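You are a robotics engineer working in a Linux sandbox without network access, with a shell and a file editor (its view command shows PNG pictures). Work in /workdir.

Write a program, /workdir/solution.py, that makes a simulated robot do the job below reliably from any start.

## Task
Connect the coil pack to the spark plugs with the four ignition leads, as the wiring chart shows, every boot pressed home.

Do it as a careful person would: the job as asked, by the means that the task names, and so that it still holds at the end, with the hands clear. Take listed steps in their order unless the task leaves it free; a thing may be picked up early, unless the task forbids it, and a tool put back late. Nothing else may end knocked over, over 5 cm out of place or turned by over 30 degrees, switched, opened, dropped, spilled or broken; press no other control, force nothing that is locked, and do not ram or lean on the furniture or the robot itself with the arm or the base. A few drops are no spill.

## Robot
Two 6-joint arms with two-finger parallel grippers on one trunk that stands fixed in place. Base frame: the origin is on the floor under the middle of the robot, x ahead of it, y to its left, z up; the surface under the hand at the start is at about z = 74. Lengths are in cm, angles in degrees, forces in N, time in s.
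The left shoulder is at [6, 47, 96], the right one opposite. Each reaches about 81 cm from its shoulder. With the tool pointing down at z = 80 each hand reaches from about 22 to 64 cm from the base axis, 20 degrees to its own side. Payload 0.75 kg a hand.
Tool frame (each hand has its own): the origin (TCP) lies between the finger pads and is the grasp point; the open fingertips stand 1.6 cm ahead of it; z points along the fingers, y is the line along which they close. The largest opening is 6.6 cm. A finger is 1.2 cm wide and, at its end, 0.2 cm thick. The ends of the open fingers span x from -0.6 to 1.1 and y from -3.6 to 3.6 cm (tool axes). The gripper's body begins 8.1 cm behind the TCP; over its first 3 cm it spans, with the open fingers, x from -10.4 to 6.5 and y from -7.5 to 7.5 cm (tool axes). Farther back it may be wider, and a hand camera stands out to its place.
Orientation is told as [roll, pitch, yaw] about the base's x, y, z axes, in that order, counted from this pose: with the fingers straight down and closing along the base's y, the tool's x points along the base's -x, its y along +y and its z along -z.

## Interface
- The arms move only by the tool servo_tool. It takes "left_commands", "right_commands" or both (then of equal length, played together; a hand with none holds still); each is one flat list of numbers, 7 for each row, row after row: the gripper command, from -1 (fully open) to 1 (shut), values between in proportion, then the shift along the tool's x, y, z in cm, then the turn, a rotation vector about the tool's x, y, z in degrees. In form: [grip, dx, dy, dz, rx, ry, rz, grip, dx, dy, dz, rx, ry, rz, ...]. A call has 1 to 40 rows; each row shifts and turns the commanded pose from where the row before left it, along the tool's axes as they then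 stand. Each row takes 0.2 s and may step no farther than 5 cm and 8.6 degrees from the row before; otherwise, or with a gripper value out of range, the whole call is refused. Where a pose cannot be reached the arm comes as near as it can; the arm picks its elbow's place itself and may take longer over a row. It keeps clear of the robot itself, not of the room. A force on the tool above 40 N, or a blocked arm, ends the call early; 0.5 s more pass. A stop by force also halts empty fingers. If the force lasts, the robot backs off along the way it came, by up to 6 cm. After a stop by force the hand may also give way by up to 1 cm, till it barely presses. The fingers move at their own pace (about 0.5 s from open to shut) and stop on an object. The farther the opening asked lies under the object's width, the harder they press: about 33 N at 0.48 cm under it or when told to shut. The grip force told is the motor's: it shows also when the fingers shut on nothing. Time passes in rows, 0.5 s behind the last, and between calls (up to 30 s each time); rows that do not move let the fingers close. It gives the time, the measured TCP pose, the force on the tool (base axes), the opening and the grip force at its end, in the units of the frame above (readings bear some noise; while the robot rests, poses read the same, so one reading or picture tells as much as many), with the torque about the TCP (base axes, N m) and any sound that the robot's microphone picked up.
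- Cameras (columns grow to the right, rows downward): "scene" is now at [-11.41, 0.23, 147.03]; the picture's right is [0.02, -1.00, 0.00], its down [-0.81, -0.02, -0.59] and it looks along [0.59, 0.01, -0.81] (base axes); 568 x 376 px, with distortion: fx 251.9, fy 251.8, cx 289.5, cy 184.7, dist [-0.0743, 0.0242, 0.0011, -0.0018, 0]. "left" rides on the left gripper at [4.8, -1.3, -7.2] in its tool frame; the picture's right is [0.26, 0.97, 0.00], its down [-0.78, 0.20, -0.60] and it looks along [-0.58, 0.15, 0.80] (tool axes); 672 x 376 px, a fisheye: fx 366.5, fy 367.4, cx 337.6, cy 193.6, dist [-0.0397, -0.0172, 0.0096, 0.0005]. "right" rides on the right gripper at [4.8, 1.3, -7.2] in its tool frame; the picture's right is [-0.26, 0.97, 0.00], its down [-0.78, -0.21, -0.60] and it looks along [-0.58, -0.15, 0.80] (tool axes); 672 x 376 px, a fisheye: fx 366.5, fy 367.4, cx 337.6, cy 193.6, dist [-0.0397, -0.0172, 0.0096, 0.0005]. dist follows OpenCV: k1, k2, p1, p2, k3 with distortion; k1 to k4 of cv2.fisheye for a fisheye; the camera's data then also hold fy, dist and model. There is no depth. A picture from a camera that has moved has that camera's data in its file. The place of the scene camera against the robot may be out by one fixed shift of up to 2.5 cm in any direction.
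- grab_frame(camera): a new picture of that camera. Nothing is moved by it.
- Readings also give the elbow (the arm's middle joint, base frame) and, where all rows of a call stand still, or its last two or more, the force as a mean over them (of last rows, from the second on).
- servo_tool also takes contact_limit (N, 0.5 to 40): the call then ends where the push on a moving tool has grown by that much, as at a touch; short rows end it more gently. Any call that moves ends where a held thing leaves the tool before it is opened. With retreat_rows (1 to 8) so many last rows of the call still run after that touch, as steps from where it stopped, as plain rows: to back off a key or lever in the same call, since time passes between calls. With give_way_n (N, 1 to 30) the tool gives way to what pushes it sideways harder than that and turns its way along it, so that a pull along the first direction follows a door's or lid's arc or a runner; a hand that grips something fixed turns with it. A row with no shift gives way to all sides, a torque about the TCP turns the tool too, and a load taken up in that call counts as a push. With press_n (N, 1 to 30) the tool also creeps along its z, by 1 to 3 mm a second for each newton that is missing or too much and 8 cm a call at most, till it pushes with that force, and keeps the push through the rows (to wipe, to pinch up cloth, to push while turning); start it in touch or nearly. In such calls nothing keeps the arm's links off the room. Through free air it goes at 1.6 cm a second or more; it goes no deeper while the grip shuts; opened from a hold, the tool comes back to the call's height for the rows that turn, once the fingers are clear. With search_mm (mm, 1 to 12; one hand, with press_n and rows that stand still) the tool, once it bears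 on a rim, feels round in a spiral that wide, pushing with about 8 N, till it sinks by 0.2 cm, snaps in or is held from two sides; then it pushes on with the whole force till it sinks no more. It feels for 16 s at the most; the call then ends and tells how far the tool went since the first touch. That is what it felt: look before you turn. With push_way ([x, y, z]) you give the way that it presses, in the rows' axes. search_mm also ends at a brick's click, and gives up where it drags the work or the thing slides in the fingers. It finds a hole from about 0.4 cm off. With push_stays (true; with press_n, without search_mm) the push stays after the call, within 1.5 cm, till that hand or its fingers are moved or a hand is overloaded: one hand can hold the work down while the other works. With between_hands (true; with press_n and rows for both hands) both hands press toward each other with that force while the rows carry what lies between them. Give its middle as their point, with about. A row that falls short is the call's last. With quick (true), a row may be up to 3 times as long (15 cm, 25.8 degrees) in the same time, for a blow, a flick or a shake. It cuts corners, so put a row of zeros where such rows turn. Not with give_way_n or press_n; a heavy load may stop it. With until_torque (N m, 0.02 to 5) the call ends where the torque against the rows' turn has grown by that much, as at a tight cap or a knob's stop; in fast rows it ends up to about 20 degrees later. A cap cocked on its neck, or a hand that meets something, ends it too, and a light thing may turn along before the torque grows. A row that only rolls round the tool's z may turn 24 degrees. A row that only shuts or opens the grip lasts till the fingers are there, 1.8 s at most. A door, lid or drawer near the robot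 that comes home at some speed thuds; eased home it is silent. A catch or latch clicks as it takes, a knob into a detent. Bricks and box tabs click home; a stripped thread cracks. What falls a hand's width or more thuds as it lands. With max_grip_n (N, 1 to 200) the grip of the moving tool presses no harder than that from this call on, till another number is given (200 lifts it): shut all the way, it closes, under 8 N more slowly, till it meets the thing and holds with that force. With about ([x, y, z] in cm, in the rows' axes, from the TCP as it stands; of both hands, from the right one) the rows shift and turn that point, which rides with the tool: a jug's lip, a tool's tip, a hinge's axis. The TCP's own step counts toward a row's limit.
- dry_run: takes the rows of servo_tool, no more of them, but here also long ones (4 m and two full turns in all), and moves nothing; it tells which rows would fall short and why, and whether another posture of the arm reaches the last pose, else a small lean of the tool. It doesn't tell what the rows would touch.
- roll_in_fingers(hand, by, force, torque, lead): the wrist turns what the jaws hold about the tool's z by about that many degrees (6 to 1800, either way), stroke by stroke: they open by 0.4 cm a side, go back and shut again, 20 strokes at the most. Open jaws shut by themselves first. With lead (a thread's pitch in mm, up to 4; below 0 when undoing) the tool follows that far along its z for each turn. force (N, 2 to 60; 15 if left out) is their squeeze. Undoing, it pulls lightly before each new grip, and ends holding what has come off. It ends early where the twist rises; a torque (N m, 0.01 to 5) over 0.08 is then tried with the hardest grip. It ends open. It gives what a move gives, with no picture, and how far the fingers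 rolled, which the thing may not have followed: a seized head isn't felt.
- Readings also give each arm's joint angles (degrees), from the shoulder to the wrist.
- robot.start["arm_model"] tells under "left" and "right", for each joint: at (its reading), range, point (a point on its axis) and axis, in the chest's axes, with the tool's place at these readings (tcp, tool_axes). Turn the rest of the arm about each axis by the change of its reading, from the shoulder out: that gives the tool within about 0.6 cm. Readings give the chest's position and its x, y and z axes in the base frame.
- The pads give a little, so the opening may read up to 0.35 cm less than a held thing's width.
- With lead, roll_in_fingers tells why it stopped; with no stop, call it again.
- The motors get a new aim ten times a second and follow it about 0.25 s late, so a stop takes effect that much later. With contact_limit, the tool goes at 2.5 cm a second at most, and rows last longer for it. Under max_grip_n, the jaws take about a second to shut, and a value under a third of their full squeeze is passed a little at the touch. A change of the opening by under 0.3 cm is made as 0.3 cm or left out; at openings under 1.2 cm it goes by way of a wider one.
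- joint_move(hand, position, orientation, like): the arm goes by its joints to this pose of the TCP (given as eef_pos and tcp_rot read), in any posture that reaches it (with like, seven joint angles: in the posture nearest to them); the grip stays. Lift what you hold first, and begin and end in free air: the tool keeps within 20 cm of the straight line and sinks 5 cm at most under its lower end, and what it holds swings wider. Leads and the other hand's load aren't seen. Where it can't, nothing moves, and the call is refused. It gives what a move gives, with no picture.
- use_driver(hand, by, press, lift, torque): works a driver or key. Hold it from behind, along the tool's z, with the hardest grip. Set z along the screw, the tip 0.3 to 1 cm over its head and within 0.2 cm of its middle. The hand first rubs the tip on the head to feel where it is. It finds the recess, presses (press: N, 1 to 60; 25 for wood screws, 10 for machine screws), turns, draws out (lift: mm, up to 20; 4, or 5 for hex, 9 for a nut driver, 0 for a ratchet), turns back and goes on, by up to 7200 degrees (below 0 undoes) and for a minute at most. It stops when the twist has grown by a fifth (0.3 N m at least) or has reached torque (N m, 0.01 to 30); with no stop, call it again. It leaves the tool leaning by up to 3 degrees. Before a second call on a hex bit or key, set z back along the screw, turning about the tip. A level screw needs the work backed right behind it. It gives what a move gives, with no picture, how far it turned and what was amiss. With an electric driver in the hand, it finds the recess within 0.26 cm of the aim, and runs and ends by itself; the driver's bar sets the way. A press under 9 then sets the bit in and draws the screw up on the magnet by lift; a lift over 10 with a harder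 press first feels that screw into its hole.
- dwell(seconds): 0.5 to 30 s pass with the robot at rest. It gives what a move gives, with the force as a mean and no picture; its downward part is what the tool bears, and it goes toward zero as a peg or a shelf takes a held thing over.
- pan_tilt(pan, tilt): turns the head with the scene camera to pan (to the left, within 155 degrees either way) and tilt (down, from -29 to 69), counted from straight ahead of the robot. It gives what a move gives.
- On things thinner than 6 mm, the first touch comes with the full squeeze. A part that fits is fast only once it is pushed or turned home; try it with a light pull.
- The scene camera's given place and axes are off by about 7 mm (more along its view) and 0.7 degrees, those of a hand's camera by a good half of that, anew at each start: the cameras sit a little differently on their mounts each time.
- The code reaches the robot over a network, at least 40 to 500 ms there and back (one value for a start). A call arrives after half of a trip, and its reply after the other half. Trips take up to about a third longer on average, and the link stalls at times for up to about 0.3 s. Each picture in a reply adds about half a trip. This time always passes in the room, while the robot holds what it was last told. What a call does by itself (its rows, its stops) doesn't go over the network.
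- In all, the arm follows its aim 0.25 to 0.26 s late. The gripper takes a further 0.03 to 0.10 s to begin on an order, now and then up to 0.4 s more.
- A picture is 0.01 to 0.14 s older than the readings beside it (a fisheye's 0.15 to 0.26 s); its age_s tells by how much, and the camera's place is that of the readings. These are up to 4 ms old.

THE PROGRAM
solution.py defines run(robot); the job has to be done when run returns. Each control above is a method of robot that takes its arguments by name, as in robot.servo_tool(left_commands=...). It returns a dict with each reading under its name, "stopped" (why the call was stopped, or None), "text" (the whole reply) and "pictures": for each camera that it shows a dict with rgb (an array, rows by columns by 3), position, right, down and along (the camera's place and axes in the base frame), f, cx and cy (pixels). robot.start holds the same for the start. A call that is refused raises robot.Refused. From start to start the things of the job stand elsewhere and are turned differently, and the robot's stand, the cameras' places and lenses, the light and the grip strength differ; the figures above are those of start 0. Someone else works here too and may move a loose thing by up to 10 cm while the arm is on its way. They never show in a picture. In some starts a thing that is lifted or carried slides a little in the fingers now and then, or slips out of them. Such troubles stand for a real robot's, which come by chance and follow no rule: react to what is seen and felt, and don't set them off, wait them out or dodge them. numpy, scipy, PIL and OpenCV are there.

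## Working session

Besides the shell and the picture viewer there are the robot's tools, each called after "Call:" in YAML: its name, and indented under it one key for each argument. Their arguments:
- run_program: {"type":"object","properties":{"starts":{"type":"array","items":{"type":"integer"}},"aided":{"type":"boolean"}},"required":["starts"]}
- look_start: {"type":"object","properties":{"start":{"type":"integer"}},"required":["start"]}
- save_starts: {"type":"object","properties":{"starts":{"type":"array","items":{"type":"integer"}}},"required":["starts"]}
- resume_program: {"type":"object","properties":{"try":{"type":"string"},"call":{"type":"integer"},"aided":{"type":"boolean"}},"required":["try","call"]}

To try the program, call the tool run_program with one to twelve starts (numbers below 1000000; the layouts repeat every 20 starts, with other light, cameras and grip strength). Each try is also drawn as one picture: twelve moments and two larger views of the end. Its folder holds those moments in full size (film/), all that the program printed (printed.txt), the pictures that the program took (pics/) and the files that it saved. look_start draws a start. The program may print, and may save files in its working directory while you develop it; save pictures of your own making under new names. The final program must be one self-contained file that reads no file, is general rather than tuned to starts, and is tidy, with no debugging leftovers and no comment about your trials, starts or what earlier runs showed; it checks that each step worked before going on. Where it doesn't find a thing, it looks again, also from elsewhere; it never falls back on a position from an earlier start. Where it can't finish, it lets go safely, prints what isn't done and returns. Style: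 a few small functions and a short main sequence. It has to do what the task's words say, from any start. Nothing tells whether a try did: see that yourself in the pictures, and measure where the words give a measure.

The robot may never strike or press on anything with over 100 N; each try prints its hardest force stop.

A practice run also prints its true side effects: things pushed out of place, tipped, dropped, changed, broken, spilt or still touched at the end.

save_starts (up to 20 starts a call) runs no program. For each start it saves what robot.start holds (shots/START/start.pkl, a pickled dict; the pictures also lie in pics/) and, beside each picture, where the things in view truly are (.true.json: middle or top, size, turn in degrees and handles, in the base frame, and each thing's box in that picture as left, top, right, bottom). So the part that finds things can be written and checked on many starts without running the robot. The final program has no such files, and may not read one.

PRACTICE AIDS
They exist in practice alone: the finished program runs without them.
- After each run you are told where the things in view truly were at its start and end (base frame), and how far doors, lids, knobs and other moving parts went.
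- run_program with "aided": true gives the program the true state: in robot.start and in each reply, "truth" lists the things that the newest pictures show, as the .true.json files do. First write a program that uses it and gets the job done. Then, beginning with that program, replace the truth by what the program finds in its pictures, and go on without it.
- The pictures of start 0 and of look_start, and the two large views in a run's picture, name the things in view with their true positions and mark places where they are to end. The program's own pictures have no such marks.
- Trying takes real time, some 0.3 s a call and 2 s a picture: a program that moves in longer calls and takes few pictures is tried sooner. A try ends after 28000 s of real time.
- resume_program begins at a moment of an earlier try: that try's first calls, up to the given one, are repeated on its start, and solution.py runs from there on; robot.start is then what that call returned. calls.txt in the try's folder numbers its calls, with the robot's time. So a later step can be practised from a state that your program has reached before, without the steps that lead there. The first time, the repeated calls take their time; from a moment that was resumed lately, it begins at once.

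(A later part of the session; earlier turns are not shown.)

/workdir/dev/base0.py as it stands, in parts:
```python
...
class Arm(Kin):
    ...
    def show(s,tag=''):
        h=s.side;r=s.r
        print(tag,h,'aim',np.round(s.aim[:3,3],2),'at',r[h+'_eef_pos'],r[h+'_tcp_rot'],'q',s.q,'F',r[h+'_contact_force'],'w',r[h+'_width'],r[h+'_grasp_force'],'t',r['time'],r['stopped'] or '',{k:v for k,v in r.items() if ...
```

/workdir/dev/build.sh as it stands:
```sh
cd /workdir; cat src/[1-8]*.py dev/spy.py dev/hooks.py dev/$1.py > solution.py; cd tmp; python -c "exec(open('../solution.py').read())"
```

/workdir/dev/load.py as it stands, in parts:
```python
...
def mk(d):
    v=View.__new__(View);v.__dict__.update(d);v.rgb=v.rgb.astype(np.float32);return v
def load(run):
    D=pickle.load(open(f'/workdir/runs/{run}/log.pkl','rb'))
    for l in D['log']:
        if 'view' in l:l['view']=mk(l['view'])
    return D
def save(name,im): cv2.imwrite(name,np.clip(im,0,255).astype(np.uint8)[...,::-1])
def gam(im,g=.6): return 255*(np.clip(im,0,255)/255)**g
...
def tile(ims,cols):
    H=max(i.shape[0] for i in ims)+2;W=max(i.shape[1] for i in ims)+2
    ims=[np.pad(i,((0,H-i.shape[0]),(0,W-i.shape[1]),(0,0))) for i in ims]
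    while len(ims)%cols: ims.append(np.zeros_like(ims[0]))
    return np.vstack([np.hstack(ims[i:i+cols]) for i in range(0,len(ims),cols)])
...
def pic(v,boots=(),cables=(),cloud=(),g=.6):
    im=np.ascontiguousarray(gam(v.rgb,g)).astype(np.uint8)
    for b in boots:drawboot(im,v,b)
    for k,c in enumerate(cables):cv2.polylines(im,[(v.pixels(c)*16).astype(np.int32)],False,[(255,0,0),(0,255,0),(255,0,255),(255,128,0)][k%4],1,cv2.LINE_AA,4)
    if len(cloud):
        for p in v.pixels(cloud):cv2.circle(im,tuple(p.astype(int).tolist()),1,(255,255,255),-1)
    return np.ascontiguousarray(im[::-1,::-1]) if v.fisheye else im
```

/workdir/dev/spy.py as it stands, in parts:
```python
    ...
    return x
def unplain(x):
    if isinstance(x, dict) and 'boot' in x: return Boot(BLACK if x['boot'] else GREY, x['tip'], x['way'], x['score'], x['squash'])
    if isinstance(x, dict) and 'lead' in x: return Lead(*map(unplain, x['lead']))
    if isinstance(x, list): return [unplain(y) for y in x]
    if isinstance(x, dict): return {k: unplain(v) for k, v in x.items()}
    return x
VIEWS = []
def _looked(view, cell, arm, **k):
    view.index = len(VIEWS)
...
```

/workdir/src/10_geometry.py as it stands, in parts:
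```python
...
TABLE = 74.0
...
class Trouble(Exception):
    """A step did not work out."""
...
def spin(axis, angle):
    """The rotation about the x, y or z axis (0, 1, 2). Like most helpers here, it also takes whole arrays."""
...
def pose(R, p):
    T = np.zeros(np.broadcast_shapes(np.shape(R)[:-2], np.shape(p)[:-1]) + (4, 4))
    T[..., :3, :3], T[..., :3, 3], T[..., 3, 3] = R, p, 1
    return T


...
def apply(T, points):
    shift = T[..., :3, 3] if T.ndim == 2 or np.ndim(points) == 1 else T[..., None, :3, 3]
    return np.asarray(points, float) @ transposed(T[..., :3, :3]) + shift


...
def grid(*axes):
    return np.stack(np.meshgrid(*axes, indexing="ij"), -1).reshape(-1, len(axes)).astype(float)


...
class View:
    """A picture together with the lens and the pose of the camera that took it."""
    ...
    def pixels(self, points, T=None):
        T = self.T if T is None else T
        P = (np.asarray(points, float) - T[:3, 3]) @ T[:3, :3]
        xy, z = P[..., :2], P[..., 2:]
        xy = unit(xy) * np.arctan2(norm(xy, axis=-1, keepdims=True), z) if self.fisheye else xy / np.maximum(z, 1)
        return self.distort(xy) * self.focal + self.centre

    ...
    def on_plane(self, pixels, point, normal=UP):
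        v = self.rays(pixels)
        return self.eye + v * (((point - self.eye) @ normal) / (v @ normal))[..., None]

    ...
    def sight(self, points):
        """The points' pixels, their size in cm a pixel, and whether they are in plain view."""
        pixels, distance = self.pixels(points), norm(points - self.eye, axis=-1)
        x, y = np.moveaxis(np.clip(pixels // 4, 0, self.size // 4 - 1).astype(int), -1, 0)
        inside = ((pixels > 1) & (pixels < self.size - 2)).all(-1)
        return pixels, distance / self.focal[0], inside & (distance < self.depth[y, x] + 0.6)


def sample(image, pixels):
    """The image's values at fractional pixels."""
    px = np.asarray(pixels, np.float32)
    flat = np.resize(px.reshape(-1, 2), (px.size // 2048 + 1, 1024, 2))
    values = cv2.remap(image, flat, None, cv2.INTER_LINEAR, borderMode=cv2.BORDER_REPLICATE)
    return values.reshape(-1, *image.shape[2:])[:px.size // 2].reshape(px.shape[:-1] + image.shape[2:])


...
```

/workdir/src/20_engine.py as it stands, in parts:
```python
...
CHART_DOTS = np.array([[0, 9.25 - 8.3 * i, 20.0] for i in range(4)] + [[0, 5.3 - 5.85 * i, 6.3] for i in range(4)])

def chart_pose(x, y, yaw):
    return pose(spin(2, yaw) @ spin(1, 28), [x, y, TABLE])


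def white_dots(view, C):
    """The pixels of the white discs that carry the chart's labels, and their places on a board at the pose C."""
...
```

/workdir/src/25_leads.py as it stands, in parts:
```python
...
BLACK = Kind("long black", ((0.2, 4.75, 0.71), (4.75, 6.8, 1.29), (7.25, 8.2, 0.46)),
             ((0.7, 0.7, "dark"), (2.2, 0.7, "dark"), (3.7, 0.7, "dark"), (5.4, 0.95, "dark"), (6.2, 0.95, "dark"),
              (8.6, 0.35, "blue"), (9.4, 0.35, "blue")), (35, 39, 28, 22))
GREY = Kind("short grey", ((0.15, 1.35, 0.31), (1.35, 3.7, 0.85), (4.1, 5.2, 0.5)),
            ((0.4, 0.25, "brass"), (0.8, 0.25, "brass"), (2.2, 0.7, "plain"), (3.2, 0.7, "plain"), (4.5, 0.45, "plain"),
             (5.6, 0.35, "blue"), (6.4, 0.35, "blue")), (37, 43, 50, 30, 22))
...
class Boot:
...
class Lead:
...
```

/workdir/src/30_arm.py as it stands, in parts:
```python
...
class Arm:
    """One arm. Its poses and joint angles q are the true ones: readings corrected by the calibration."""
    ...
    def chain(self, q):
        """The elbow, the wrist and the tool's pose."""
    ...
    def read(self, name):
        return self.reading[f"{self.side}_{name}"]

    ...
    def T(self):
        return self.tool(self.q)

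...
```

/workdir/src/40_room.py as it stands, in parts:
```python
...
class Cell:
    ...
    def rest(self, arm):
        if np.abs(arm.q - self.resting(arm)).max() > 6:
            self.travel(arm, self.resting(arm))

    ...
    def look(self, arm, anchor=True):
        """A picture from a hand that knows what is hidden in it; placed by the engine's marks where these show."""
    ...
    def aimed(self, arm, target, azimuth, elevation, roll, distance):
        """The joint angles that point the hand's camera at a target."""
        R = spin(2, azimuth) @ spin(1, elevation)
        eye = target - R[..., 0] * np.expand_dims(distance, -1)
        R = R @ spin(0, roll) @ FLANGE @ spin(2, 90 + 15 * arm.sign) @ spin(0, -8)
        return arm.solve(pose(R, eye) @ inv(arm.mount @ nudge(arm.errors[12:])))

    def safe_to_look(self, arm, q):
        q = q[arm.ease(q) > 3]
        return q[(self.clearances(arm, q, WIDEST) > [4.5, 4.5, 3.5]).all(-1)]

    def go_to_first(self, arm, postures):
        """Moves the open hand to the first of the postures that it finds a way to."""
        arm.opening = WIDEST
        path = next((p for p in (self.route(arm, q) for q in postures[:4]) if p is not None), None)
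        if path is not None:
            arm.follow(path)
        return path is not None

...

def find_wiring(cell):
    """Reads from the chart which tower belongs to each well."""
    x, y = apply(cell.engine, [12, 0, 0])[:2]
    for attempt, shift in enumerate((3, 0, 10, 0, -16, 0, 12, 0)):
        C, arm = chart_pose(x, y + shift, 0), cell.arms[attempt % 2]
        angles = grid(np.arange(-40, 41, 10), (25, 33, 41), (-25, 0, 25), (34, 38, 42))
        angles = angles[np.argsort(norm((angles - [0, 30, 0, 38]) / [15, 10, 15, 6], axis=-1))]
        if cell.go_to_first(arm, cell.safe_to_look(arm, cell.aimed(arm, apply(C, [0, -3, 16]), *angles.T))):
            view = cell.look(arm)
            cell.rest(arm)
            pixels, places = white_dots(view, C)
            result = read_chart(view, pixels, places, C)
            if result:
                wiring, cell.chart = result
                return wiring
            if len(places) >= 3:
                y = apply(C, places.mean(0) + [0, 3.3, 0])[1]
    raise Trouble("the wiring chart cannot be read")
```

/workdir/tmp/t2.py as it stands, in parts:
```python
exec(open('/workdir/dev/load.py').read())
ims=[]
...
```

```bash
cd /workdir; python - <<'E'
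s=open('dev/load.py').read()
s=s.replace("v.rgb=v.rgb.astype(np.float32);return v","v.rgb=(cv2.imdecode(v.rgb,1) if v.rgb.ndim<3 else v.rgb).astype(np.float32);v.depth=v.depth.astype(np.float32) if hasattr(v,'depth') else None;return v")
s=s.replace("    return D\n","    if 'views' in D: D['views']=[mk(v) for v in D['views']]\n    return D\n",1)
s+='''
def unplain(x):
    if isinstance(x, dict) and 'boot' in x: return Boot(BLACK if x['boot'] else GREY, x['tip'], x['way'], x['score'], x['squash'])
    if isinstance(x, dict) and 'lead' in x: return Lead(*map(unplain, x['lead']))
    if isinstance(x, list): return [unplain(y) for y in x]
    if isinstance(x, dict): return {k: unplain(v) for k, v in x.items()}
    return x
'''
open('dev/load.py','w').write(s)
E
cat > tmp/c1.py <<'E'
exec(open('/workdir/dev/load.py').read())
D=load('019_start8');E=D['engine'];print(E[:3,3])
ims=[]
for v in D['views']:
    x,y=apply(E,[12,0,0])[:2];C=chart_pose(x,y+3,0)
    px,pl=white_dots(v,C);print(v.side,len(px),v.anchored);print(pl)
    ims.append(pic(v,cloud=v.on_plane(px,C[:3,3],C[:3,0]) if len(px) else (),g=1))
save('tmp/a.png',tile(ims[:4],2))
E
OMP_NUM_THREADS=1 python tmp/c1.py | head -70
```

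```text
[48.09  5.18 74.  ]
left 7 False
[[  0.   -13.73  19.97]
 [  0.    -5.43  20.04]
 [  0.     2.86  20.08]
 [  0.    -9.95   6.2 ]
 [  0.    -4.06   6.28]
 [  0.     1.83   6.35]
 [  0.     7.65   6.4 ]]
right 6 False
[[  0.    10.87  20.01]
 [  0.     2.65  19.97]
 [  0.    -5.66  19.92]
 [  0.     1.62   6.29]
 [  0.    -4.24   6.2 ]
 [  0.   -10.12   6.17]]
left 5 True
[[-0.    2.91 20.05]
 [-0.   11.23 20.1 ]
 [-0.   -4.2   6.14]
 [-0.    1.73  6.25]
 [-0.    7.57  6.32]]
right 6 False
[[ -0.    10.84  19.99]
 [ -0.     2.61  19.95]
 [ -0.   -13.95  19.88]
 [ -0.     7.4    6.35]
 [ -0.     1.62   6.28]
 [ -0.    -4.24   6.21]]
left 7 False
[[  0.   -13.84  19.91]
 [  0.    -5.52  19.98]
 [  0.     2.79  20.02]
 [  0.    11.06  20.04]
 [  0.    -9.99   6.19]
 [  0.    -4.1    6.26]
 [  0.     1.74   6.37]]
right 6 False
[[  0.    10.85  20.02]
 [  0.     2.61  19.95]
 [  0.    -5.66  19.93]
 [  0.     1.61   6.28]
 [  0.    -4.25   6.22]
 [  0.   -10.14   6.18]]
left 4 True
[[ 0.    2.93 20.05]
 [ 0.   11.27 20.11]
 [ 0.    1.72  6.27]
 [-0.    7.59  6.32]]
right 7 False
[[ -0.    10.89  20.06]
 [ -0.     2.66  20.01]
 [ -0.   -13.96  19.93]
 [ -0.     7.46   6.4 ]
 [ -0.     1.63   6.29]
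 [ -0.    -4.23   6.25]
 [ -0.   -10.1    6.25]]
```

View /workdir/tmp/a.png

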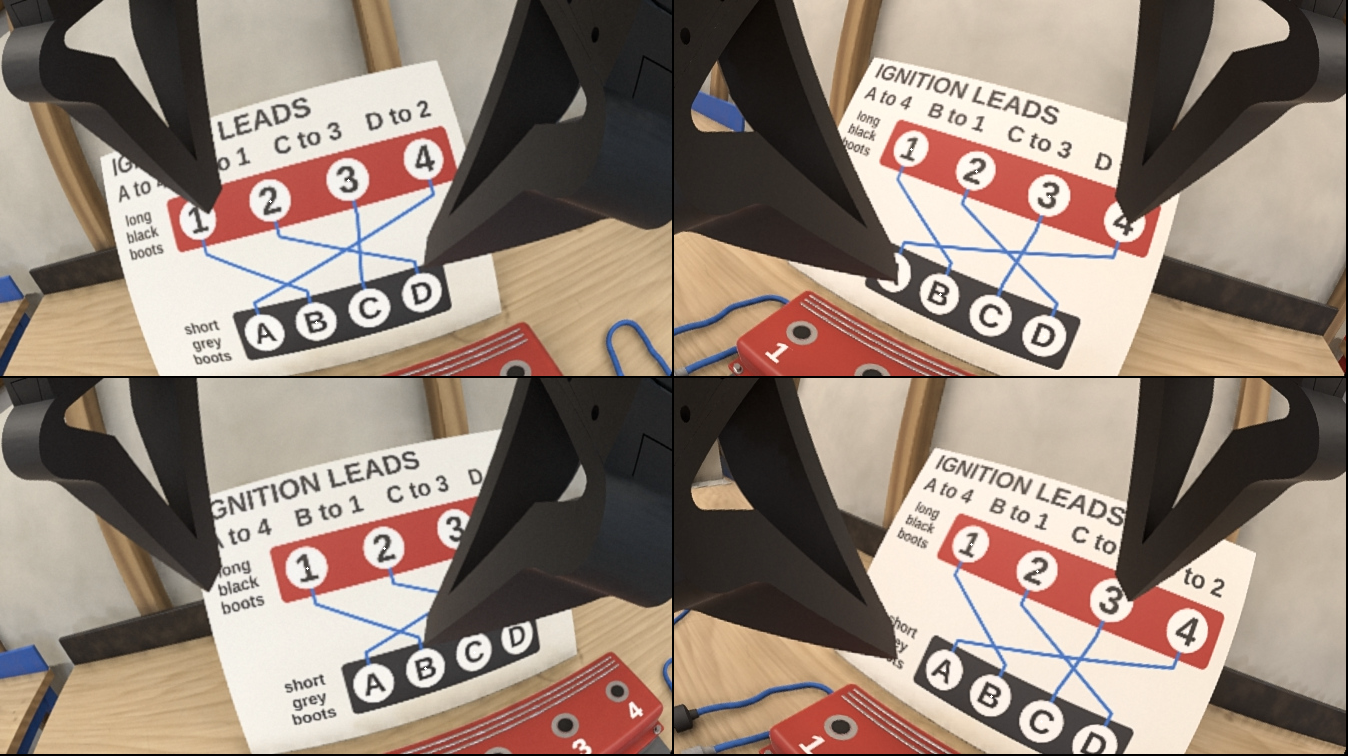

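```bash
cd /workdir; python - <<'E'
s=open('src/20_engine.py').read()
i=s.index('def chart_pose')
s=s[:i]+'''def chart_pose(place):
    x, y, yaw = np.moveaxis(place, -1, 0)
    return pose(spin(2, yaw) @ spin(1, 28), np.stack([x, y, TABLE + 0 * x], -1))


def white_dots(view, C):
    """The rays (eye, direction) to the white discs that carry the labels of a chart near the pose C."""
    pale = cv2.GaussianBlur(view.rgb.min(-1), (0, 0), 0.8)
    contours, _ = cv2.findContours((pale > 0.68 * np.percentile(pale, 95)).astype(np.uint8), cv2.RETR_LIST,
                                   cv2.CHAIN_APPROX_NONE)
    rays = []
    for contour in (c for c in contours if len(c) > 40):
        rim = view.on_plane(contour[:, 0], C[:3, 3], C[:3, 0])
        radii = norm(rim - rim.mean(0), axis=-1)
        if 1.7 < radii.mean() < 3.1 and radii.std() < 0.08 * radii.mean():
            rays.append([view.eye, view.rays(cv2.fitEllipse(contour)[0])])
    return np.reshape(rays, (-1, 2, 3))


def locate_chart(views, place):
    """The chart's place (x, y, yaw) that best explains the discs in the views, and how many of the eight show."""
    rays = np.vstack([white_dots(view, chart_pose(place)) for view in views])
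    if len(rays) < 4:
        return place, 0

    def misses(x):
        dots = apply(chart_pose(x), CHART_DOTS)[..., None, :, :]
        return norm(np.cross(dots - rays[:, :1], rays[:, 1:]), axis=-1)

    tries = np.r_[place[:2], 0] + grid(np.arange(-5, 9), np.arange(-20, 21), np.arange(-16, 17, 4))
    best = tries[np.minimum(misses(tries).min(-1), 1.5).sum(-1).argmin()]
    place = least_squares(lambda x: misses(x).min(-1), best, loss="cauchy", f_scale=0.3).x
    return place, (misses(place).min(0) < 0.6).sum()


def read_chart(views, C):
    """The tower for each well, by the blue lines between the discs; None if unclear."""
    stub, inked = [0, 0, 3.8], np.zeros((4, 4))
    for i, j in itertools.product(range(4), repeat=2):
        line = np.linspace(CHART_DOTS[i] - stub, CHART_DOTS[4 + j] + stub, 40)
        band = apply(C, line[:, None] + grid([0], *[(-0.25, 0, 0.25)] * 2))
        r, _, b = np.moveaxis([sample(view.rgb, view.pixels(band)) for view in views], -1, 0)
        inked[i, j] = ((b - r) / (b + r + 20) > 0.12).any((0, 2)).mean()
    wells, towers = linear_sum_assignment(-inked)
    return {"1234"[i]: "ABCD"[j] for i, j in zip(wells, towers)} if inked[wells, towers].min() > 0.85 else None
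'''
open('src/20_engine.py','w').write(s)
s=open('src/40_room.py').read()
i=s.index('def find_wiring')
s=s[:i]+'''def find_wiring(cell):
    """Reads from the chart which tower belongs to each well."""
    place, views = np.r_[apply(cell.engine, [12, 0, 0])[:2], 0], []
    angles = grid(np.arange(-40, 41, 10), (25, 33, 41), (-25, 0, 25), (34, 38, 42))
    angles = angles[np.argsort(norm((angles - [0, 30, 0, 38]) / [15, 10, 15, 6], axis=-1))]
    for arm, aside in zip(itertools.cycle(cell.arms), (0, 0, -7, 7, 9, -9, -18, 18)):
        target = apply(chart_pose(place), [0, aside - 2, 17])
        if cell.go_to_first(arm, cell.safe_to_look(arm, cell.aimed(arm, target, *angles.T))):
            views.append(cell.look(arm))
            cell.rest(arm)
            place, count = locate_chart(views, place)
            wiring = count >= 7 and len(views) > 1 and read_chart(views, chart_pose(place))
            if wiring:
                cell.chart = chart_pose(place)
                return wiring
    raise Trouble("the wiring chart cannot be read")
'''
open('src/40_room.py','w').write(s)
E
cat > tmp/c1.py <<'E'
exec(open('/workdir/dev/load.py').read())
D=load('019_start8');E=D['engine'];V=D['views']
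for a in range(0,8,2):
  place=np.r_[apply(E,[12,0,0])[:2],0]
  t=time.time();place,n=locate_chart(V[a:a+2],place);print(place,n,read_chart(V[a:a+2],chart_pose(place)),time.time()-t)
print([t for t in V[0].truth if 'chart' in t['name']])
E
OMP_NUM_THREADS=1 python tmp/c1.py; sh dev/build.sh exp12
```

```text
[60.28 10.57 -1.92] 8 {'1': 'B', '2': 'D', '3': 'C', '4': 'A'} 0.1328115463256836
[60.11 10.58 -2.26] 6 {'1': 'B', '2': 'D', '3': 'C', '4': 'A'} 0.10283470153808594
[60.25 10.52 -2.08] 7 {'1': 'B', '2': 'D', '3': 'C', '4': 'A'} 0.10015988349914551
[60.16 10.57 -1.98] 7 {'1': 'B', '2': 'D', '3': 'C', '4': 'A'} 0.12679600715637207
[{'name': 'wiring chart', 'centre': [69.7, 9.9, 87.3], 'size': [42.0, 19.3, 26.5], 'yaw': -91.0, 'tilt': 0, 'foot_top_z': [74.0, 100.5]}]
```

Call:
run_program:
  starts: [8,1,2]
  aided: true

```text
start 8: the program ran to its end; ended at 163 s after 78 calls; force stops 0; side effects: none; picture: runs/020_start8/film.png
truly, at the start (base frame, cm): blue ignition lead middle [39.5, 50.8, 74.6]; long black boot middle [27.2, 45.0, 75.3], turned -55.0 degrees; short grey boot middle [31.5, 42.2, 74.8], turned -55.0 degrees; blue ignition lead middle [47.3, 26.5, 74.6]; long black boot middle [34.5, 30.8, 75.3], turned -98.0 degrees; short grey boot middle [35.5, 25.7, 74.8], turned -99.0 degrees; blue ignition lead middle [41.9, -21.4, 74.6]; long black boot middle [28.7, -18.1, 75.3], turned -94.0 degrees; short grey boot middle [30.3, -23.0, 74.8], turned -94.0 degrees; blue ignition lead middle [36.3, -40.0, 74.6]; long black boot middle [25.7, -31.5, 75.3], turned -119.0 degrees; short grey boot middle [25.1, -36.6, 74.8], turned -119.0 degrees; wiring chart middle [69.7, 9.9, 87.3], turned -91.0 degrees
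truly, at the end (base frame, cm): blue ignition lead middle [39.5, 50.8, 74.6]; long black boot middle [27.2, 45.0, 75.3], turned -55.0 degrees; short grey boot middle [31.5, 42.2, 74.8], turned -55.0 degrees; blue ignition lead middle [47.3, 26.5, 74.6]; long black boot middle [34.5, 30.8, 75.3], turned -98.0 degrees; short grey boot middle [35.5, 25.7, 74.8], turned -99.0 degrees; blue ignition lead middle [41.9, -21.4, 74.6]; long black boot middle [28.7, -18.1, 75.3], turned -94.0 degrees; short grey boot middle [30.3, -23.0, 74.8], turned -94.0 degrees; blue ignition lead middle [36.3, -40.0, 74.6]; long black boot middle [25.7, -31.5, 75.3], turned -119.0 degrees; short grey boot middle [25.1, -36.6, 74.8], turned -119.0 degrees

start 1: the program ran to its end; ended at 146 s after 77 calls; force stops 0; side effects: none; picture: runs/020_start1/film.png
truly, at the start (base frame, cm): blue ignition lead middle [58.3, 25.9, 74.6]; long black boot middle [45.0, 28.3, 75.3], turned -90.0 degrees; short grey boot middle [46.9, 23.5, 74.8], turned -90.0 degrees; blue ignition lead middle [44.1, 14.8, 74.6]; long black boot middle [31.7, 18.7, 75.3], turned -107.0 degrees; short grey boot middle [32.1, 13.5, 74.8], turned -107.0 degrees; blue ignition lead middle [43.9, -30.1, 74.6]; long black boot middle [30.3, -29.4, 75.3], turned -83.0 degrees; short grey boot middle [32.8, -33.9, 74.8], turned -83.0 degrees; blue ignition lead middle [53.0, -42.6, 74.6]; long black boot middle [40.1, -38.3, 75.3], turned -99.0 degrees; short grey boot middle [41.3, -43.3, 74.8], turned -99.0 degrees
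truly, at the end (base frame, cm): blue ignition lead middle [58.3, 25.9, 74.6]; long black boot middle [45.0, 28.3, 75.3], turned -90.0 degrees; short grey boot middle [46.9, 23.5, 74.8], turned -90.0 degrees; blue ignition lead middle [44.1, 14.8, 74.6]; long black boot middle [31.7, 18.7, 75.3], turned -107.0 degrees; short grey boot middle [32.1, 13.5, 74.8], turned -107.0 degrees; blue ignition lead middle [43.9, -30.1, 74.6]; long black boot middle [30.3, -29.4, 75.3], turned -83.0 degrees; short grey boot middle [32.8, -33.9, 74.8], turned -83.0 degrees; blue ignition lead middle [53.0, -42.6, 74.6]; long black boot middle [40.1, -38.3, 75.3], turned -99.0 degrees; short grey boot middle [41.3, -43.3, 74.8], turned -99.0 degrees

start 2: the program ran to its end; ended at 131 s after 74 calls; force stops 1, the hardest at 60 N; side effects: none; picture: runs/020_start2/film.png
truly, at the start (base frame, cm): blue ignition lead middle [52.0, 30.6, 74.6]; long black boot middle [38.6, 28.5, 75.3], turned -71.0 degrees; short grey boot middle [41.9, 24.6, 74.8], turned -71.0 degrees; blue ignition lead middle [46.2, 11.1, 74.5]; long black boot middle [34.6, 17.4, 75.3], turned -114.0 degrees; short grey boot middle [34.3, 12.2, 74.8], turned -115.0 degrees; blue ignition lead middle [46.2, -32.1, 74.6]; long black boot middle [32.8, -34.1, 75.3], turned -71.0 degrees; short grey boot middle [36.2, -37.9, 74.8], turned -72.0 degrees; blue ignition lead middle [51.5, -46.2, 74.6]; long black boot middle [38.0, -46.6, 75.3], turned -78.0 degrees; short grey boot middle [40.8, -50.9, 74.8], turned -79.0 degrees; wiring chart middle [70.5, -7.5, 87.3], turned -81.0 degrees
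truly, at the end (base frame, cm): blue ignition lead middle [52.0, 30.6, 74.6]; long black boot middle [38.6, 28.5, 75.3], turned -71.0 degrees; short grey boot middle [41.9, 24.6, 74.8], turned -71.0 degrees; blue ignition lead middle [46.2, 11.1, 74.5]; long black boot middle [34.6, 17.4, 75.3], turned -114.0 degrees; short grey boot middle [34.3, 12.2, 74.8], turned -115.0 degrees; blue ignition lead middle [46.2, -32.1, 74.6]; long black boot middle [32.8, -34.1, 75.3], turned -71.0 degrees; short grey boot middle [36.2, -37.9, 74.8], turned -72.0 degrees; blue ignition lead middle [51.5, -46.2, 74.6]; long black boot middle [38.0, -46.6, 75.3], turned -78.0 degrees; short grey boot middle [40.8, -50.9, 74.8], turned -79.0 degrees
```

```bash
cd /workdir; cat > tmp/last.sh <<'E'
N=${1:-$(ls /workdir/runs | tail -1 | cut -c1-3)}
for R in /workdir/runs/${N}_start${2:-*}/; do echo "== $R"; grep -v "^  File\|^    r = f\|Traceback\|\^\^\^\|~~~" $R/notes.txt | grep -E "${G:-.}" | tail -${T:-200} | cut -c1-${W:-250}; done
E
sh tmp/last.sh
```

```text
== /workdir/runs/020_start1/
#58 t107 c8 wiring {'1': 'B', '2': 'D', '3': 'C', '4': 'A'} 2 engine [52.92 -5.13] chart [ 66.37 -13.97] -10.0
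#65 t120 c8    call servo_tool {} {} ["right hand out of reach, approached as far as the arm can: row 5 (row 5: the arm would meet the robot's body; short by 2.4 cm and 3.0 degrees)"]
#77 t146 c16 survey 8 [black [ 36.49 -37.95  75.17] [-0.99  0.15 -0.01] s0.78 -> None n37 top75]False [black [ 26.68 -30.02  75.12] [-0.99 -0.14 -0.  ] s0.67 -> None n37 top75]False
    fit_black(cell,well);inspect(cell,wiring,well);mark(cell)
    options = [(plan_grasp(cell, arm, lead, lead.black, hole), lead) for lead in leads if not pinned(lead, leads)]
    cell.mind(but=boot)
    self.obstacles = cKDTree(np.vstack([np.zeros(3)] + [lead.points(**exceptions) for lead in leads]))
TypeError: Lead.points() got an unexpected keyword argument 'but'
== /workdir/runs/020_start2/
#58 t105 c7 wiring {'1': 'B', '2': 'D', '3': 'C', '4': 'A'} 2 engine [48.1  -9.57] chart [61.11 -8.21] 9.0
#63 t122 c8    call servo_tool {} {} ["right hand out of reach, approached as far as the arm can: row 27 (row 27: the arm would meet the robot's body; short by 0.5 cm and 4.0 degrees)"]
#67 t125 c8    call servo_tool {} {} ["right hand out of reach, approached as far as the arm can: row 4 (row 4: the arm would meet the robot's body; short by 1.1 cm and 8.0 degrees)"]
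#70 t128 c9    call servo_tool {} {} ["right hand out of reach, approached as far as the arm can: row 1 (row 1: the arm would meet the robot's body; short by 1.4 cm and 8.0 degrees)"]
#73 t131 c9    call servo_tool {} {'stopped': 'stopped in row 7 (right hand): the force on the tool passed its limit at 60 N (the readings are from after the stop); the commanded pose is now the measured one'} 
#74 t131 c9 , in survey
    views = cell.watch([arm], spots[cell.from_things(spots) > 0], 3, 26, views)
    if self.go_to_first(arm, q):
    arm.follow(path)
    self.send(self.tool(path - self.slip(path - self.slip(path)) + lead), **options)
    raise Trouble(f"the {self.side} arm was stopped ({stopped})")
<run_path>.Trouble: the right arm was stopped (stopped in row 7 (right hand): the force on the tool passed its limit at 60 N (the readings are from after the stop); the commanded pose is now the measured one)
== /workdir/runs/020_start8/
#58 t128 c8 wiring {'1': 'B', '2': 'D', '3': 'C', '4': 'A'} 2 engine [48.1   5.17] chart [60.23 10.54] -2.0
#63 t149 c8    call servo_tool {} {} ["right hand out of reach, approached as far as the arm can: row 35 (row 35: the arm would meet the robot's body; short by 1.1 cm and 5.0 degrees)"]
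#64 t150 c8    call servo_tool {} {} ["right hand out of reach, approached as far as the arm can: row 1 (row 1: the arm would meet the robot's body; short by 2.0 cm and 7.0 degrees)"]
#67 t153 c8    call servo_tool {} {} ["right hand out of reach, approached as far as the arm can: row 1 (row 1: the arm would meet the robot's body; short by 2.3 cm and 8.0 degrees)"]
#70 t156 c9    call servo_tool {} {} ["right hand out of reach, approached as far as the arm can: row 1 (row 1: the arm would meet the robot's body; short by 0.5 cm and 8.0 degrees)"]
#73 t158 c9    call servo_tool {} {} ["right hand out of reach, approached as far as the arm can: row 1 (row 1: the arm would meet the robot's body; short by 4.0 cm and 8.0 degrees)"]
#76 t161 c9    call servo_tool {} {} ["right hand out of reach, approached as far as the arm can: row 1 (row 1: the arm would meet the robot's body; short by 2.3 cm and 8.0 degrees)"]
#78 t162 c17 survey 8
    fit_black(cell,well);inspect(cell,wiring,well);mark(cell)
    raise Trouble(f"no lead can be taken on the {arm.side}")
<run_path>.Trouble: no lead can be taken on the right
```

```bash
cd /workdir; cat > tmp/c2.py <<'E'
exec(open('/workdir/dev/load.py').read())
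class R: pass
for run in ('020_start1','020_start2','020_start8'):
    D=load(run);r=R();r.start=D['start'];arms={s:Arm(r,s) for s in ('left','right')}
    print(run)
    for s in D['sent']:
        if s['n']>58:
            a=arms[s['side']];e,w,T=a.chain(s['aim'])
            print(s['n'],s['side'],s['rows'],s['aim'].round(),(s['read']-s['aim']).round(1),'elbow',e.round(),'wrist',w.round(),'tcp',T[:3,3].round(),np.round(s['F']))
print(arms['right'].limits)
E
OMP_NUM_THREADS=1 python tmp/c2.py
```

```text
020_start1
59 right 9 [-23. -37. 139.  12.  83. -40.] [ 0.5  0.2 -0.1 -0.4  0.2  0.4] elbow [ -6. -42. 124.] wrist [ 21. -53. 117.] tcp [ 21. -49.  98.] [6. 1. 3.]
60 right 1 [-23. -37. 139.  12.  83. -40.] [ 0.4  0.1 -0.  -0.4  0.2  0.3] elbow [ -6. -42. 124.] wrist [ 21. -53. 117.] tcp [ 21. -49.  98.] [6. 0. 3.]
62 right 29 [ 79.  47.  72. -27.  97. 114.] [-0.   0.7  0.7  0.3 -0.1 -0.2] elbow [ 11. -21. 112.] wrist [16.  4. 97.] tcp [23. -8. 83.] [ -2. -11.   3.]
63 right 1 [ 79.  47.  72. -27.  97. 114.] [-0.1  0.7  0.6  0.3  0.  -0.2] elbow [ 11. -21. 112.] wrist [16.  4. 97.] tcp [23. -8. 83.] [ -2. -11.   2.]
65 right 9 [ 84.  26. 113. -24.  81. 106.] [ -2.8  13.1 -22.7  -1.3   8.7   4.2] elbow [  8. -28. 120.] wrist [10. -9. 97.] tcp [ 17. -22.  83.] [ 2. 11. -5.]
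66 right 1 [ 84.  26. 113. -24.  81. 106.] [ -2.8  13.1 -22.7  -1.2   8.7   4.3] elbow [  8. -28. 120.] wrist [10. -9. 97.] tcp [ 17. -22.  83.] [ 2. 10. -5.]
68 right 24 [-30.  30. 108.  67.  54. 145.] [  3.9  -5.1  14.8  22.3  -4.2 -15.9] elbow [ 23. -57. 119.] wrist [ 41. -67.  96.] tcp [ 51. -56.  83.] [ 1. -1.  3.]
69 right 1 [-30.  30. 108.  67.  54. 145.] [  3.9  -5.1  14.8  22.4  -4.2 -15.9] elbow [ 23. -57. 119.] wrist [ 41. -67.  96.] tcp [ 51. -56.  83.] [1. 1. 3.]
71 right 8 [-32.  26. 102.  53.  55. 159.] [  2.   -6.3  17.5  18.9  -7.3 -13.1] elbow [ 22. -57. 120.] wrist [ 42. -69. 102.] tcp [ 51. -59.  87.] [-1.  1. -5.]
72 right 1 [-32.  26. 102.  53.  55. 159.] [  2.   -6.4  17.5  19.   -7.5 -13.2] elbow [ 22. -57. 120.] wrist [ 42. -69. 102.] tcp [ 51. -59.  87.] [ 0. -1. -5.]
75 right 24 [ 74.  12. 130. -43.  64.  55.] [  0.8  10.8 -16.8   0.5   7.5   6.3] elbow [  9. -36. 124.] wrist [ 15. -18. 101.] tcp [ 25. -26.  86.] [-2. -8.  2.]
76 right 1 [ 74.  12. 130. -43.  64.  55.] [  0.8  10.8 -16.7   0.4   7.4   6.3] elbow [  9. -36. 124.] wrist [ 15. -18. 101.] tcp [ 25. -26.  86.] [-2. -7.  2.]
020_start2
60 right 27 [-47.  33. 103.  50.  73. 146.] [ 0.2  0.8  0.3 -0.1 -0.3 -0.3] elbow [ 21. -63. 118.] wrist [ 35. -78.  96.] tcp [ 42. -64.  84.] [-1.  2.  1.]
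61 right 1 [-47.  33. 103.  50.  73. 146.] [ 0.2  0.8  0.2 -0.1 -0.3 -0.3] elbow [ 21. -63. 118.] wrist [ 35. -78.  96.] tcp [ 42. -64.  84.] [-1.  1.  1.]
64 right 28 [ 96.   5. 146. -43.  58. 139.] [-48.1  10.4 -14.7  30.4   4.9   2.3] elbow [  5. -38. 125.] wrist [  3. -24.  99.] tcp [ 15. -29.  84.] [-1. -0. -2.]
65 right 1 [ 96.   5. 146. -43.  58. 139.] [-48.1  10.4 -14.6  30.4   4.7   2.2] elbow [  5. -38. 125.] wrist [  3. -24.  99.] tcp [ 15. -29.  84.] [ 2.  1. -3.]
67 right 8 [ 82.  29. 111. -26.  84. 112.] [-45.6 -12.4  22.   24.  -22.3  30.2] elbow [  9. -27. 119.] wrist [11. -8. 96.] tcp [ 18. -22.  83.] [1. 1. 4.]
68 right 1 [ 82.  29. 111. -26.  84. 112.] [-45.7 -12.3  22.   24.1 -22.3  30.3] elbow [  9. -27. 119.] wrist [11. -8. 96.] tcp [ 18. -22.  83.] [1. 1. 3.]
70 right 18 [ 49.  18. 112. -42.  73.  50.] [-12.7  -1.2  21.   39.3 -11.3  92.5] elbow [ 16. -36. 123.] wrist [ 31. -18. 103.] tcp [ 37. -30.  89.] [0. 2. 4.]
71 right 1 [ 49.  18. 112. -42.  73.  50.] [-12.7  -1.2  21.   39.3 -11.4  92.6] elbow [ 16. -36. 123.] wrist [ 31. -18. 103.] tcp [ 37. -30.  89.] [ 1. -0.  3.]
020_start8
60 right 27 [-66.  18. 130.  51.  65. 141.] [ 0.4  0.5  0.  -0.1 -0.3 -0.1] elbow [ 12. -61. 123.] wrist [ 19. -75.  97.] tcp [ 29. -65.  84.] [ 1. -1. -0.]
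61 right 1 [-66.  18. 130.  51.  65. 141.] [ 0.4  0.6  0.  -0.  -0.2 -0.1] elbow [ 12. -61. 123.] wrist [ 19. -75.  97.] tcp [ 29. -65.  84.] [ 2. -0. -1.]
64 right 30 [ 97.  23. 117. -35.  72. 137.] [-36.8  -0.1   2.7  19.5  -1.5   0.9] elbow [  4. -30. 121.] wrist [  2. -11.  98.] tcp [ 14. -18.  83.] [-2. -4.  2.]
65 right 1 [ 97.  23. 117. -35.  72. 137.] [-36.8  -0.1   2.7  19.5  -1.6   1. ] elbow [  4. -30. 121.] wrist [  2. -11.  98.] tcp [ 14. -18.  83.] [-1. -4.  3.]
67 right 9 [ 87.  -1. 144. -51.  55.  94.] [-26.7  24.8 -24.1  36.   16.2  43.8] elbow [  6. -42. 126.] wrist [  7. -24. 102.] tcp [ 20. -25.  87.] [-2. -4.  2.]
68 right 1 [ 87.  -1. 144. -51.  55.  94.] [-26.8  24.7 -24.1  36.   16.1  43.7] elbow [  6. -42. 126.] wrist [  7. -24. 102.] tcp [ 20. -25.  87.] [-2. -3.  2.]
70 right 11 [32. 11. 96.  7. 63. 86.] [ 28.   12.4  23.7 -22.6   7.5  52. ] elbow [ 16. -41. 124.] wrist [ 40. -26. 116.] tcp [ 42. -22.  96.] [-1. -3.  2.]
71 right 1 [32. 11. 96.  7. 63. 86.] [ 28.   12.4  23.6 -22.6   7.5  52. ] elbow [ 16. -41. 124.] wrist [ 40. -26. 116.] tcp [ 42. -22.  96.] [-0. -4.  2.]
73 right 17 [ 51.  38.  69. -18.  93.  48.] [  9.  -14.7  51.    2.8 -22.1  89.3] elbow [ 21. -29. 116.] wrist [ 39.  -7. 107.] tcp [ 40. -16.  89.] [-2. -3.  2.]
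74 right 1 [ 51.  38.  69. -18.  93.  48.] [  9.  -14.7  51.    2.8 -22.1  89.3] elbow [ 21. -29. 116.] wrist [ 39.  -7. 107.] tcp [ 40. -16.  89.] [-1. -3.  1.]
76 right 10 [ 59.  10. 139. -64.  38.  98.] [  0.7  13.4 -19.3  48.8  32.4  39.9] elbow [ 12. -38. 125.] wrist [ 20. -24.  99.] tcp [ 31. -27.  83.] [-1. -2.  1.]
77 right 1 [ 59.  10. 139. -64.  38.  98.] [  0.7  13.4 -19.3  48.8  32.4  39.9] elbow [ 12. -38. 125.] wrist [ 20. -24.  99.] tcp [ 31. -27.  83.] [-1. -3.  1.]
[[-168.  168.]
 [ -97.   63.]
 [   9.  171.]
 [-168.  168.]
 [ -98.  119.]
 [-168.  168.]]
```

View /workdir/runs/020_start2/film.png

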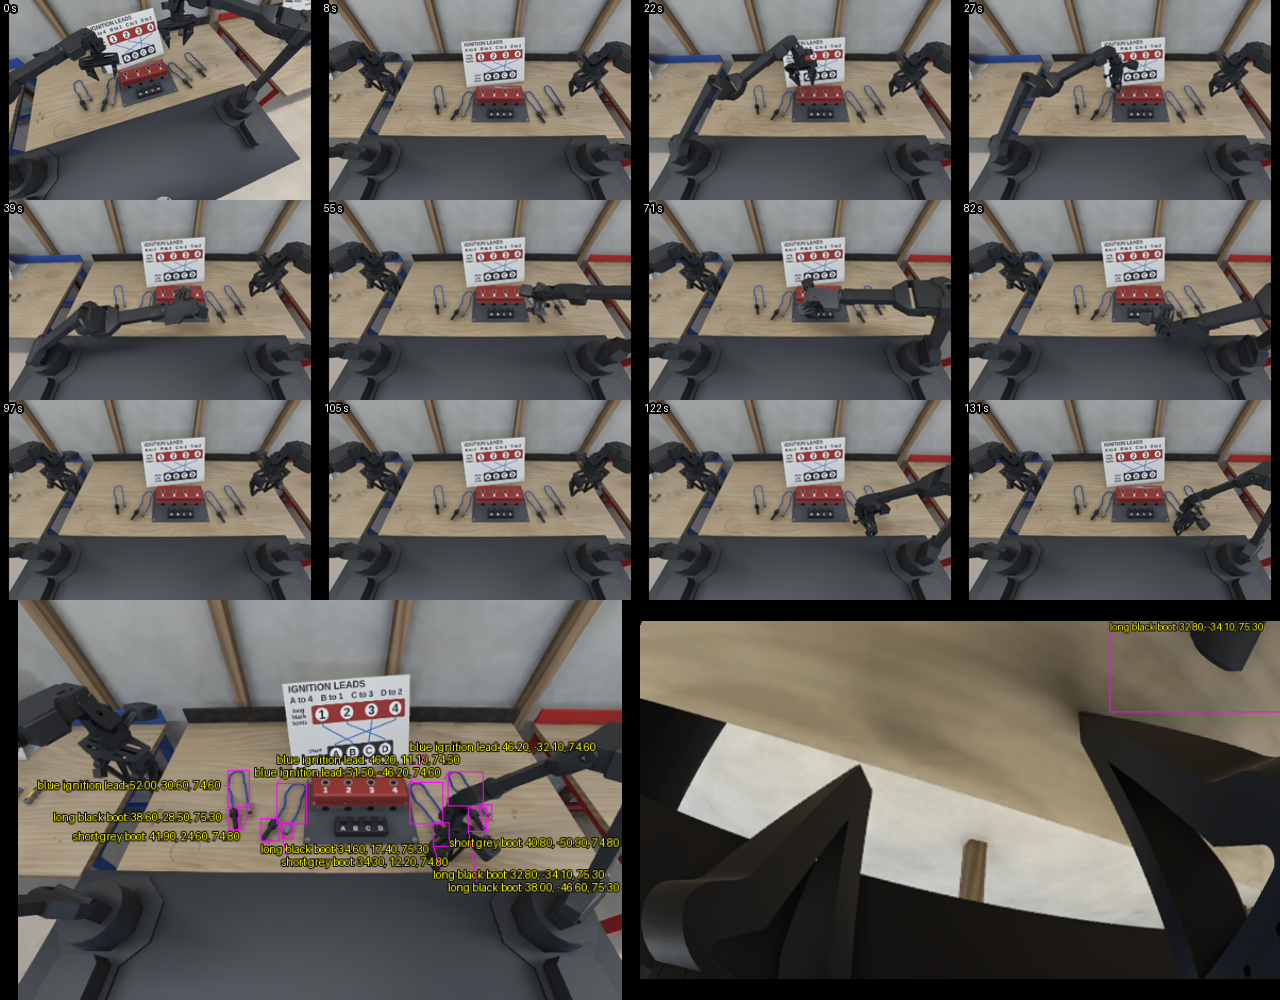

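```bash
cd /workdir; cat > tmp/c3.py <<'E'
exec(open('/workdir/dev/load.py').read())
D=load('020_start8');print(D['start']['arm_model']['right']['point'],D['start']['chest position'])
import json
def V(run,name):
    j=json.load(open(f'/workdir/runs/{run}/pics/{name}.json'));j['rgb']=cv2.imread(f'/workdir/runs/{run}/pics/{name}.png')[...,::-1];return View(j)
v=V('020_start8','007_scene')
im=pic(v)
for z,c in ((84,(255,0,0)),(88,(0,255,0)),(92,(0,255,255))):
  for x in (10,15):
    cv2.polylines(im,[v.pixels(np.linspace([x,-60,z],[x,60,z],30)).astype(np.int32)],False,c,1)
ims=[im]
for run in ('020_start8','020_start1','020_start2'):
  for v in load(run)['views'][2:]:
    if v.sight(np.array([[13.,y,86] for y in range(-50,0,5)]))[2].sum()>1 and len(ims)<4:
        im=np.ascontiguousarray(gam(v.rgb,.5)).astype(np.uint8)
        for z,c in ((84,(255,0,0)),(88,(0,255,0)),(92,(0,255,255))):
          for x in (10,15):
            cv2.polylines(im,[v.pixels(np.linspace([x,-60,z],[x,60,z],30)).astype(np.int32)],False,c,1)
        ims.append(im);print(v.eye)
save('tmp/a.png',tile(ims,2))
E
OMP_NUM_THREADS=1 python tmp/c3.py; grep -n "reach" runs/020_start8/calls.txt | head -3 | cut -c1-600; sed -n 60,66p runs/020_start8/calls.txt | cut -c1-300
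```

```text
[[6.0, -47.0, -4.81], [6.0, -47.0, 0.0], [6.0, -47.0, 0.0], [16.27, -33.22, 25.3], [28.22, -17.19, 25.45], [34.2, -9.17, 25.52], [34.05, -9.36, 15.05]] [-0.0, 0.01, 96.0]
[ 27.59 -72.18  85.88]
[18.55 -2.3  83.63]
[15.22 -7.63 83.75]
60 138.9 s servo_tool
61 140.0 s servo_tool
62 140.4 s grab_frame
63 148.7 s servo_tool
64 149.8 s servo_tool
65 150.8 s servo_tool
66 151.1 s grab_frame
```

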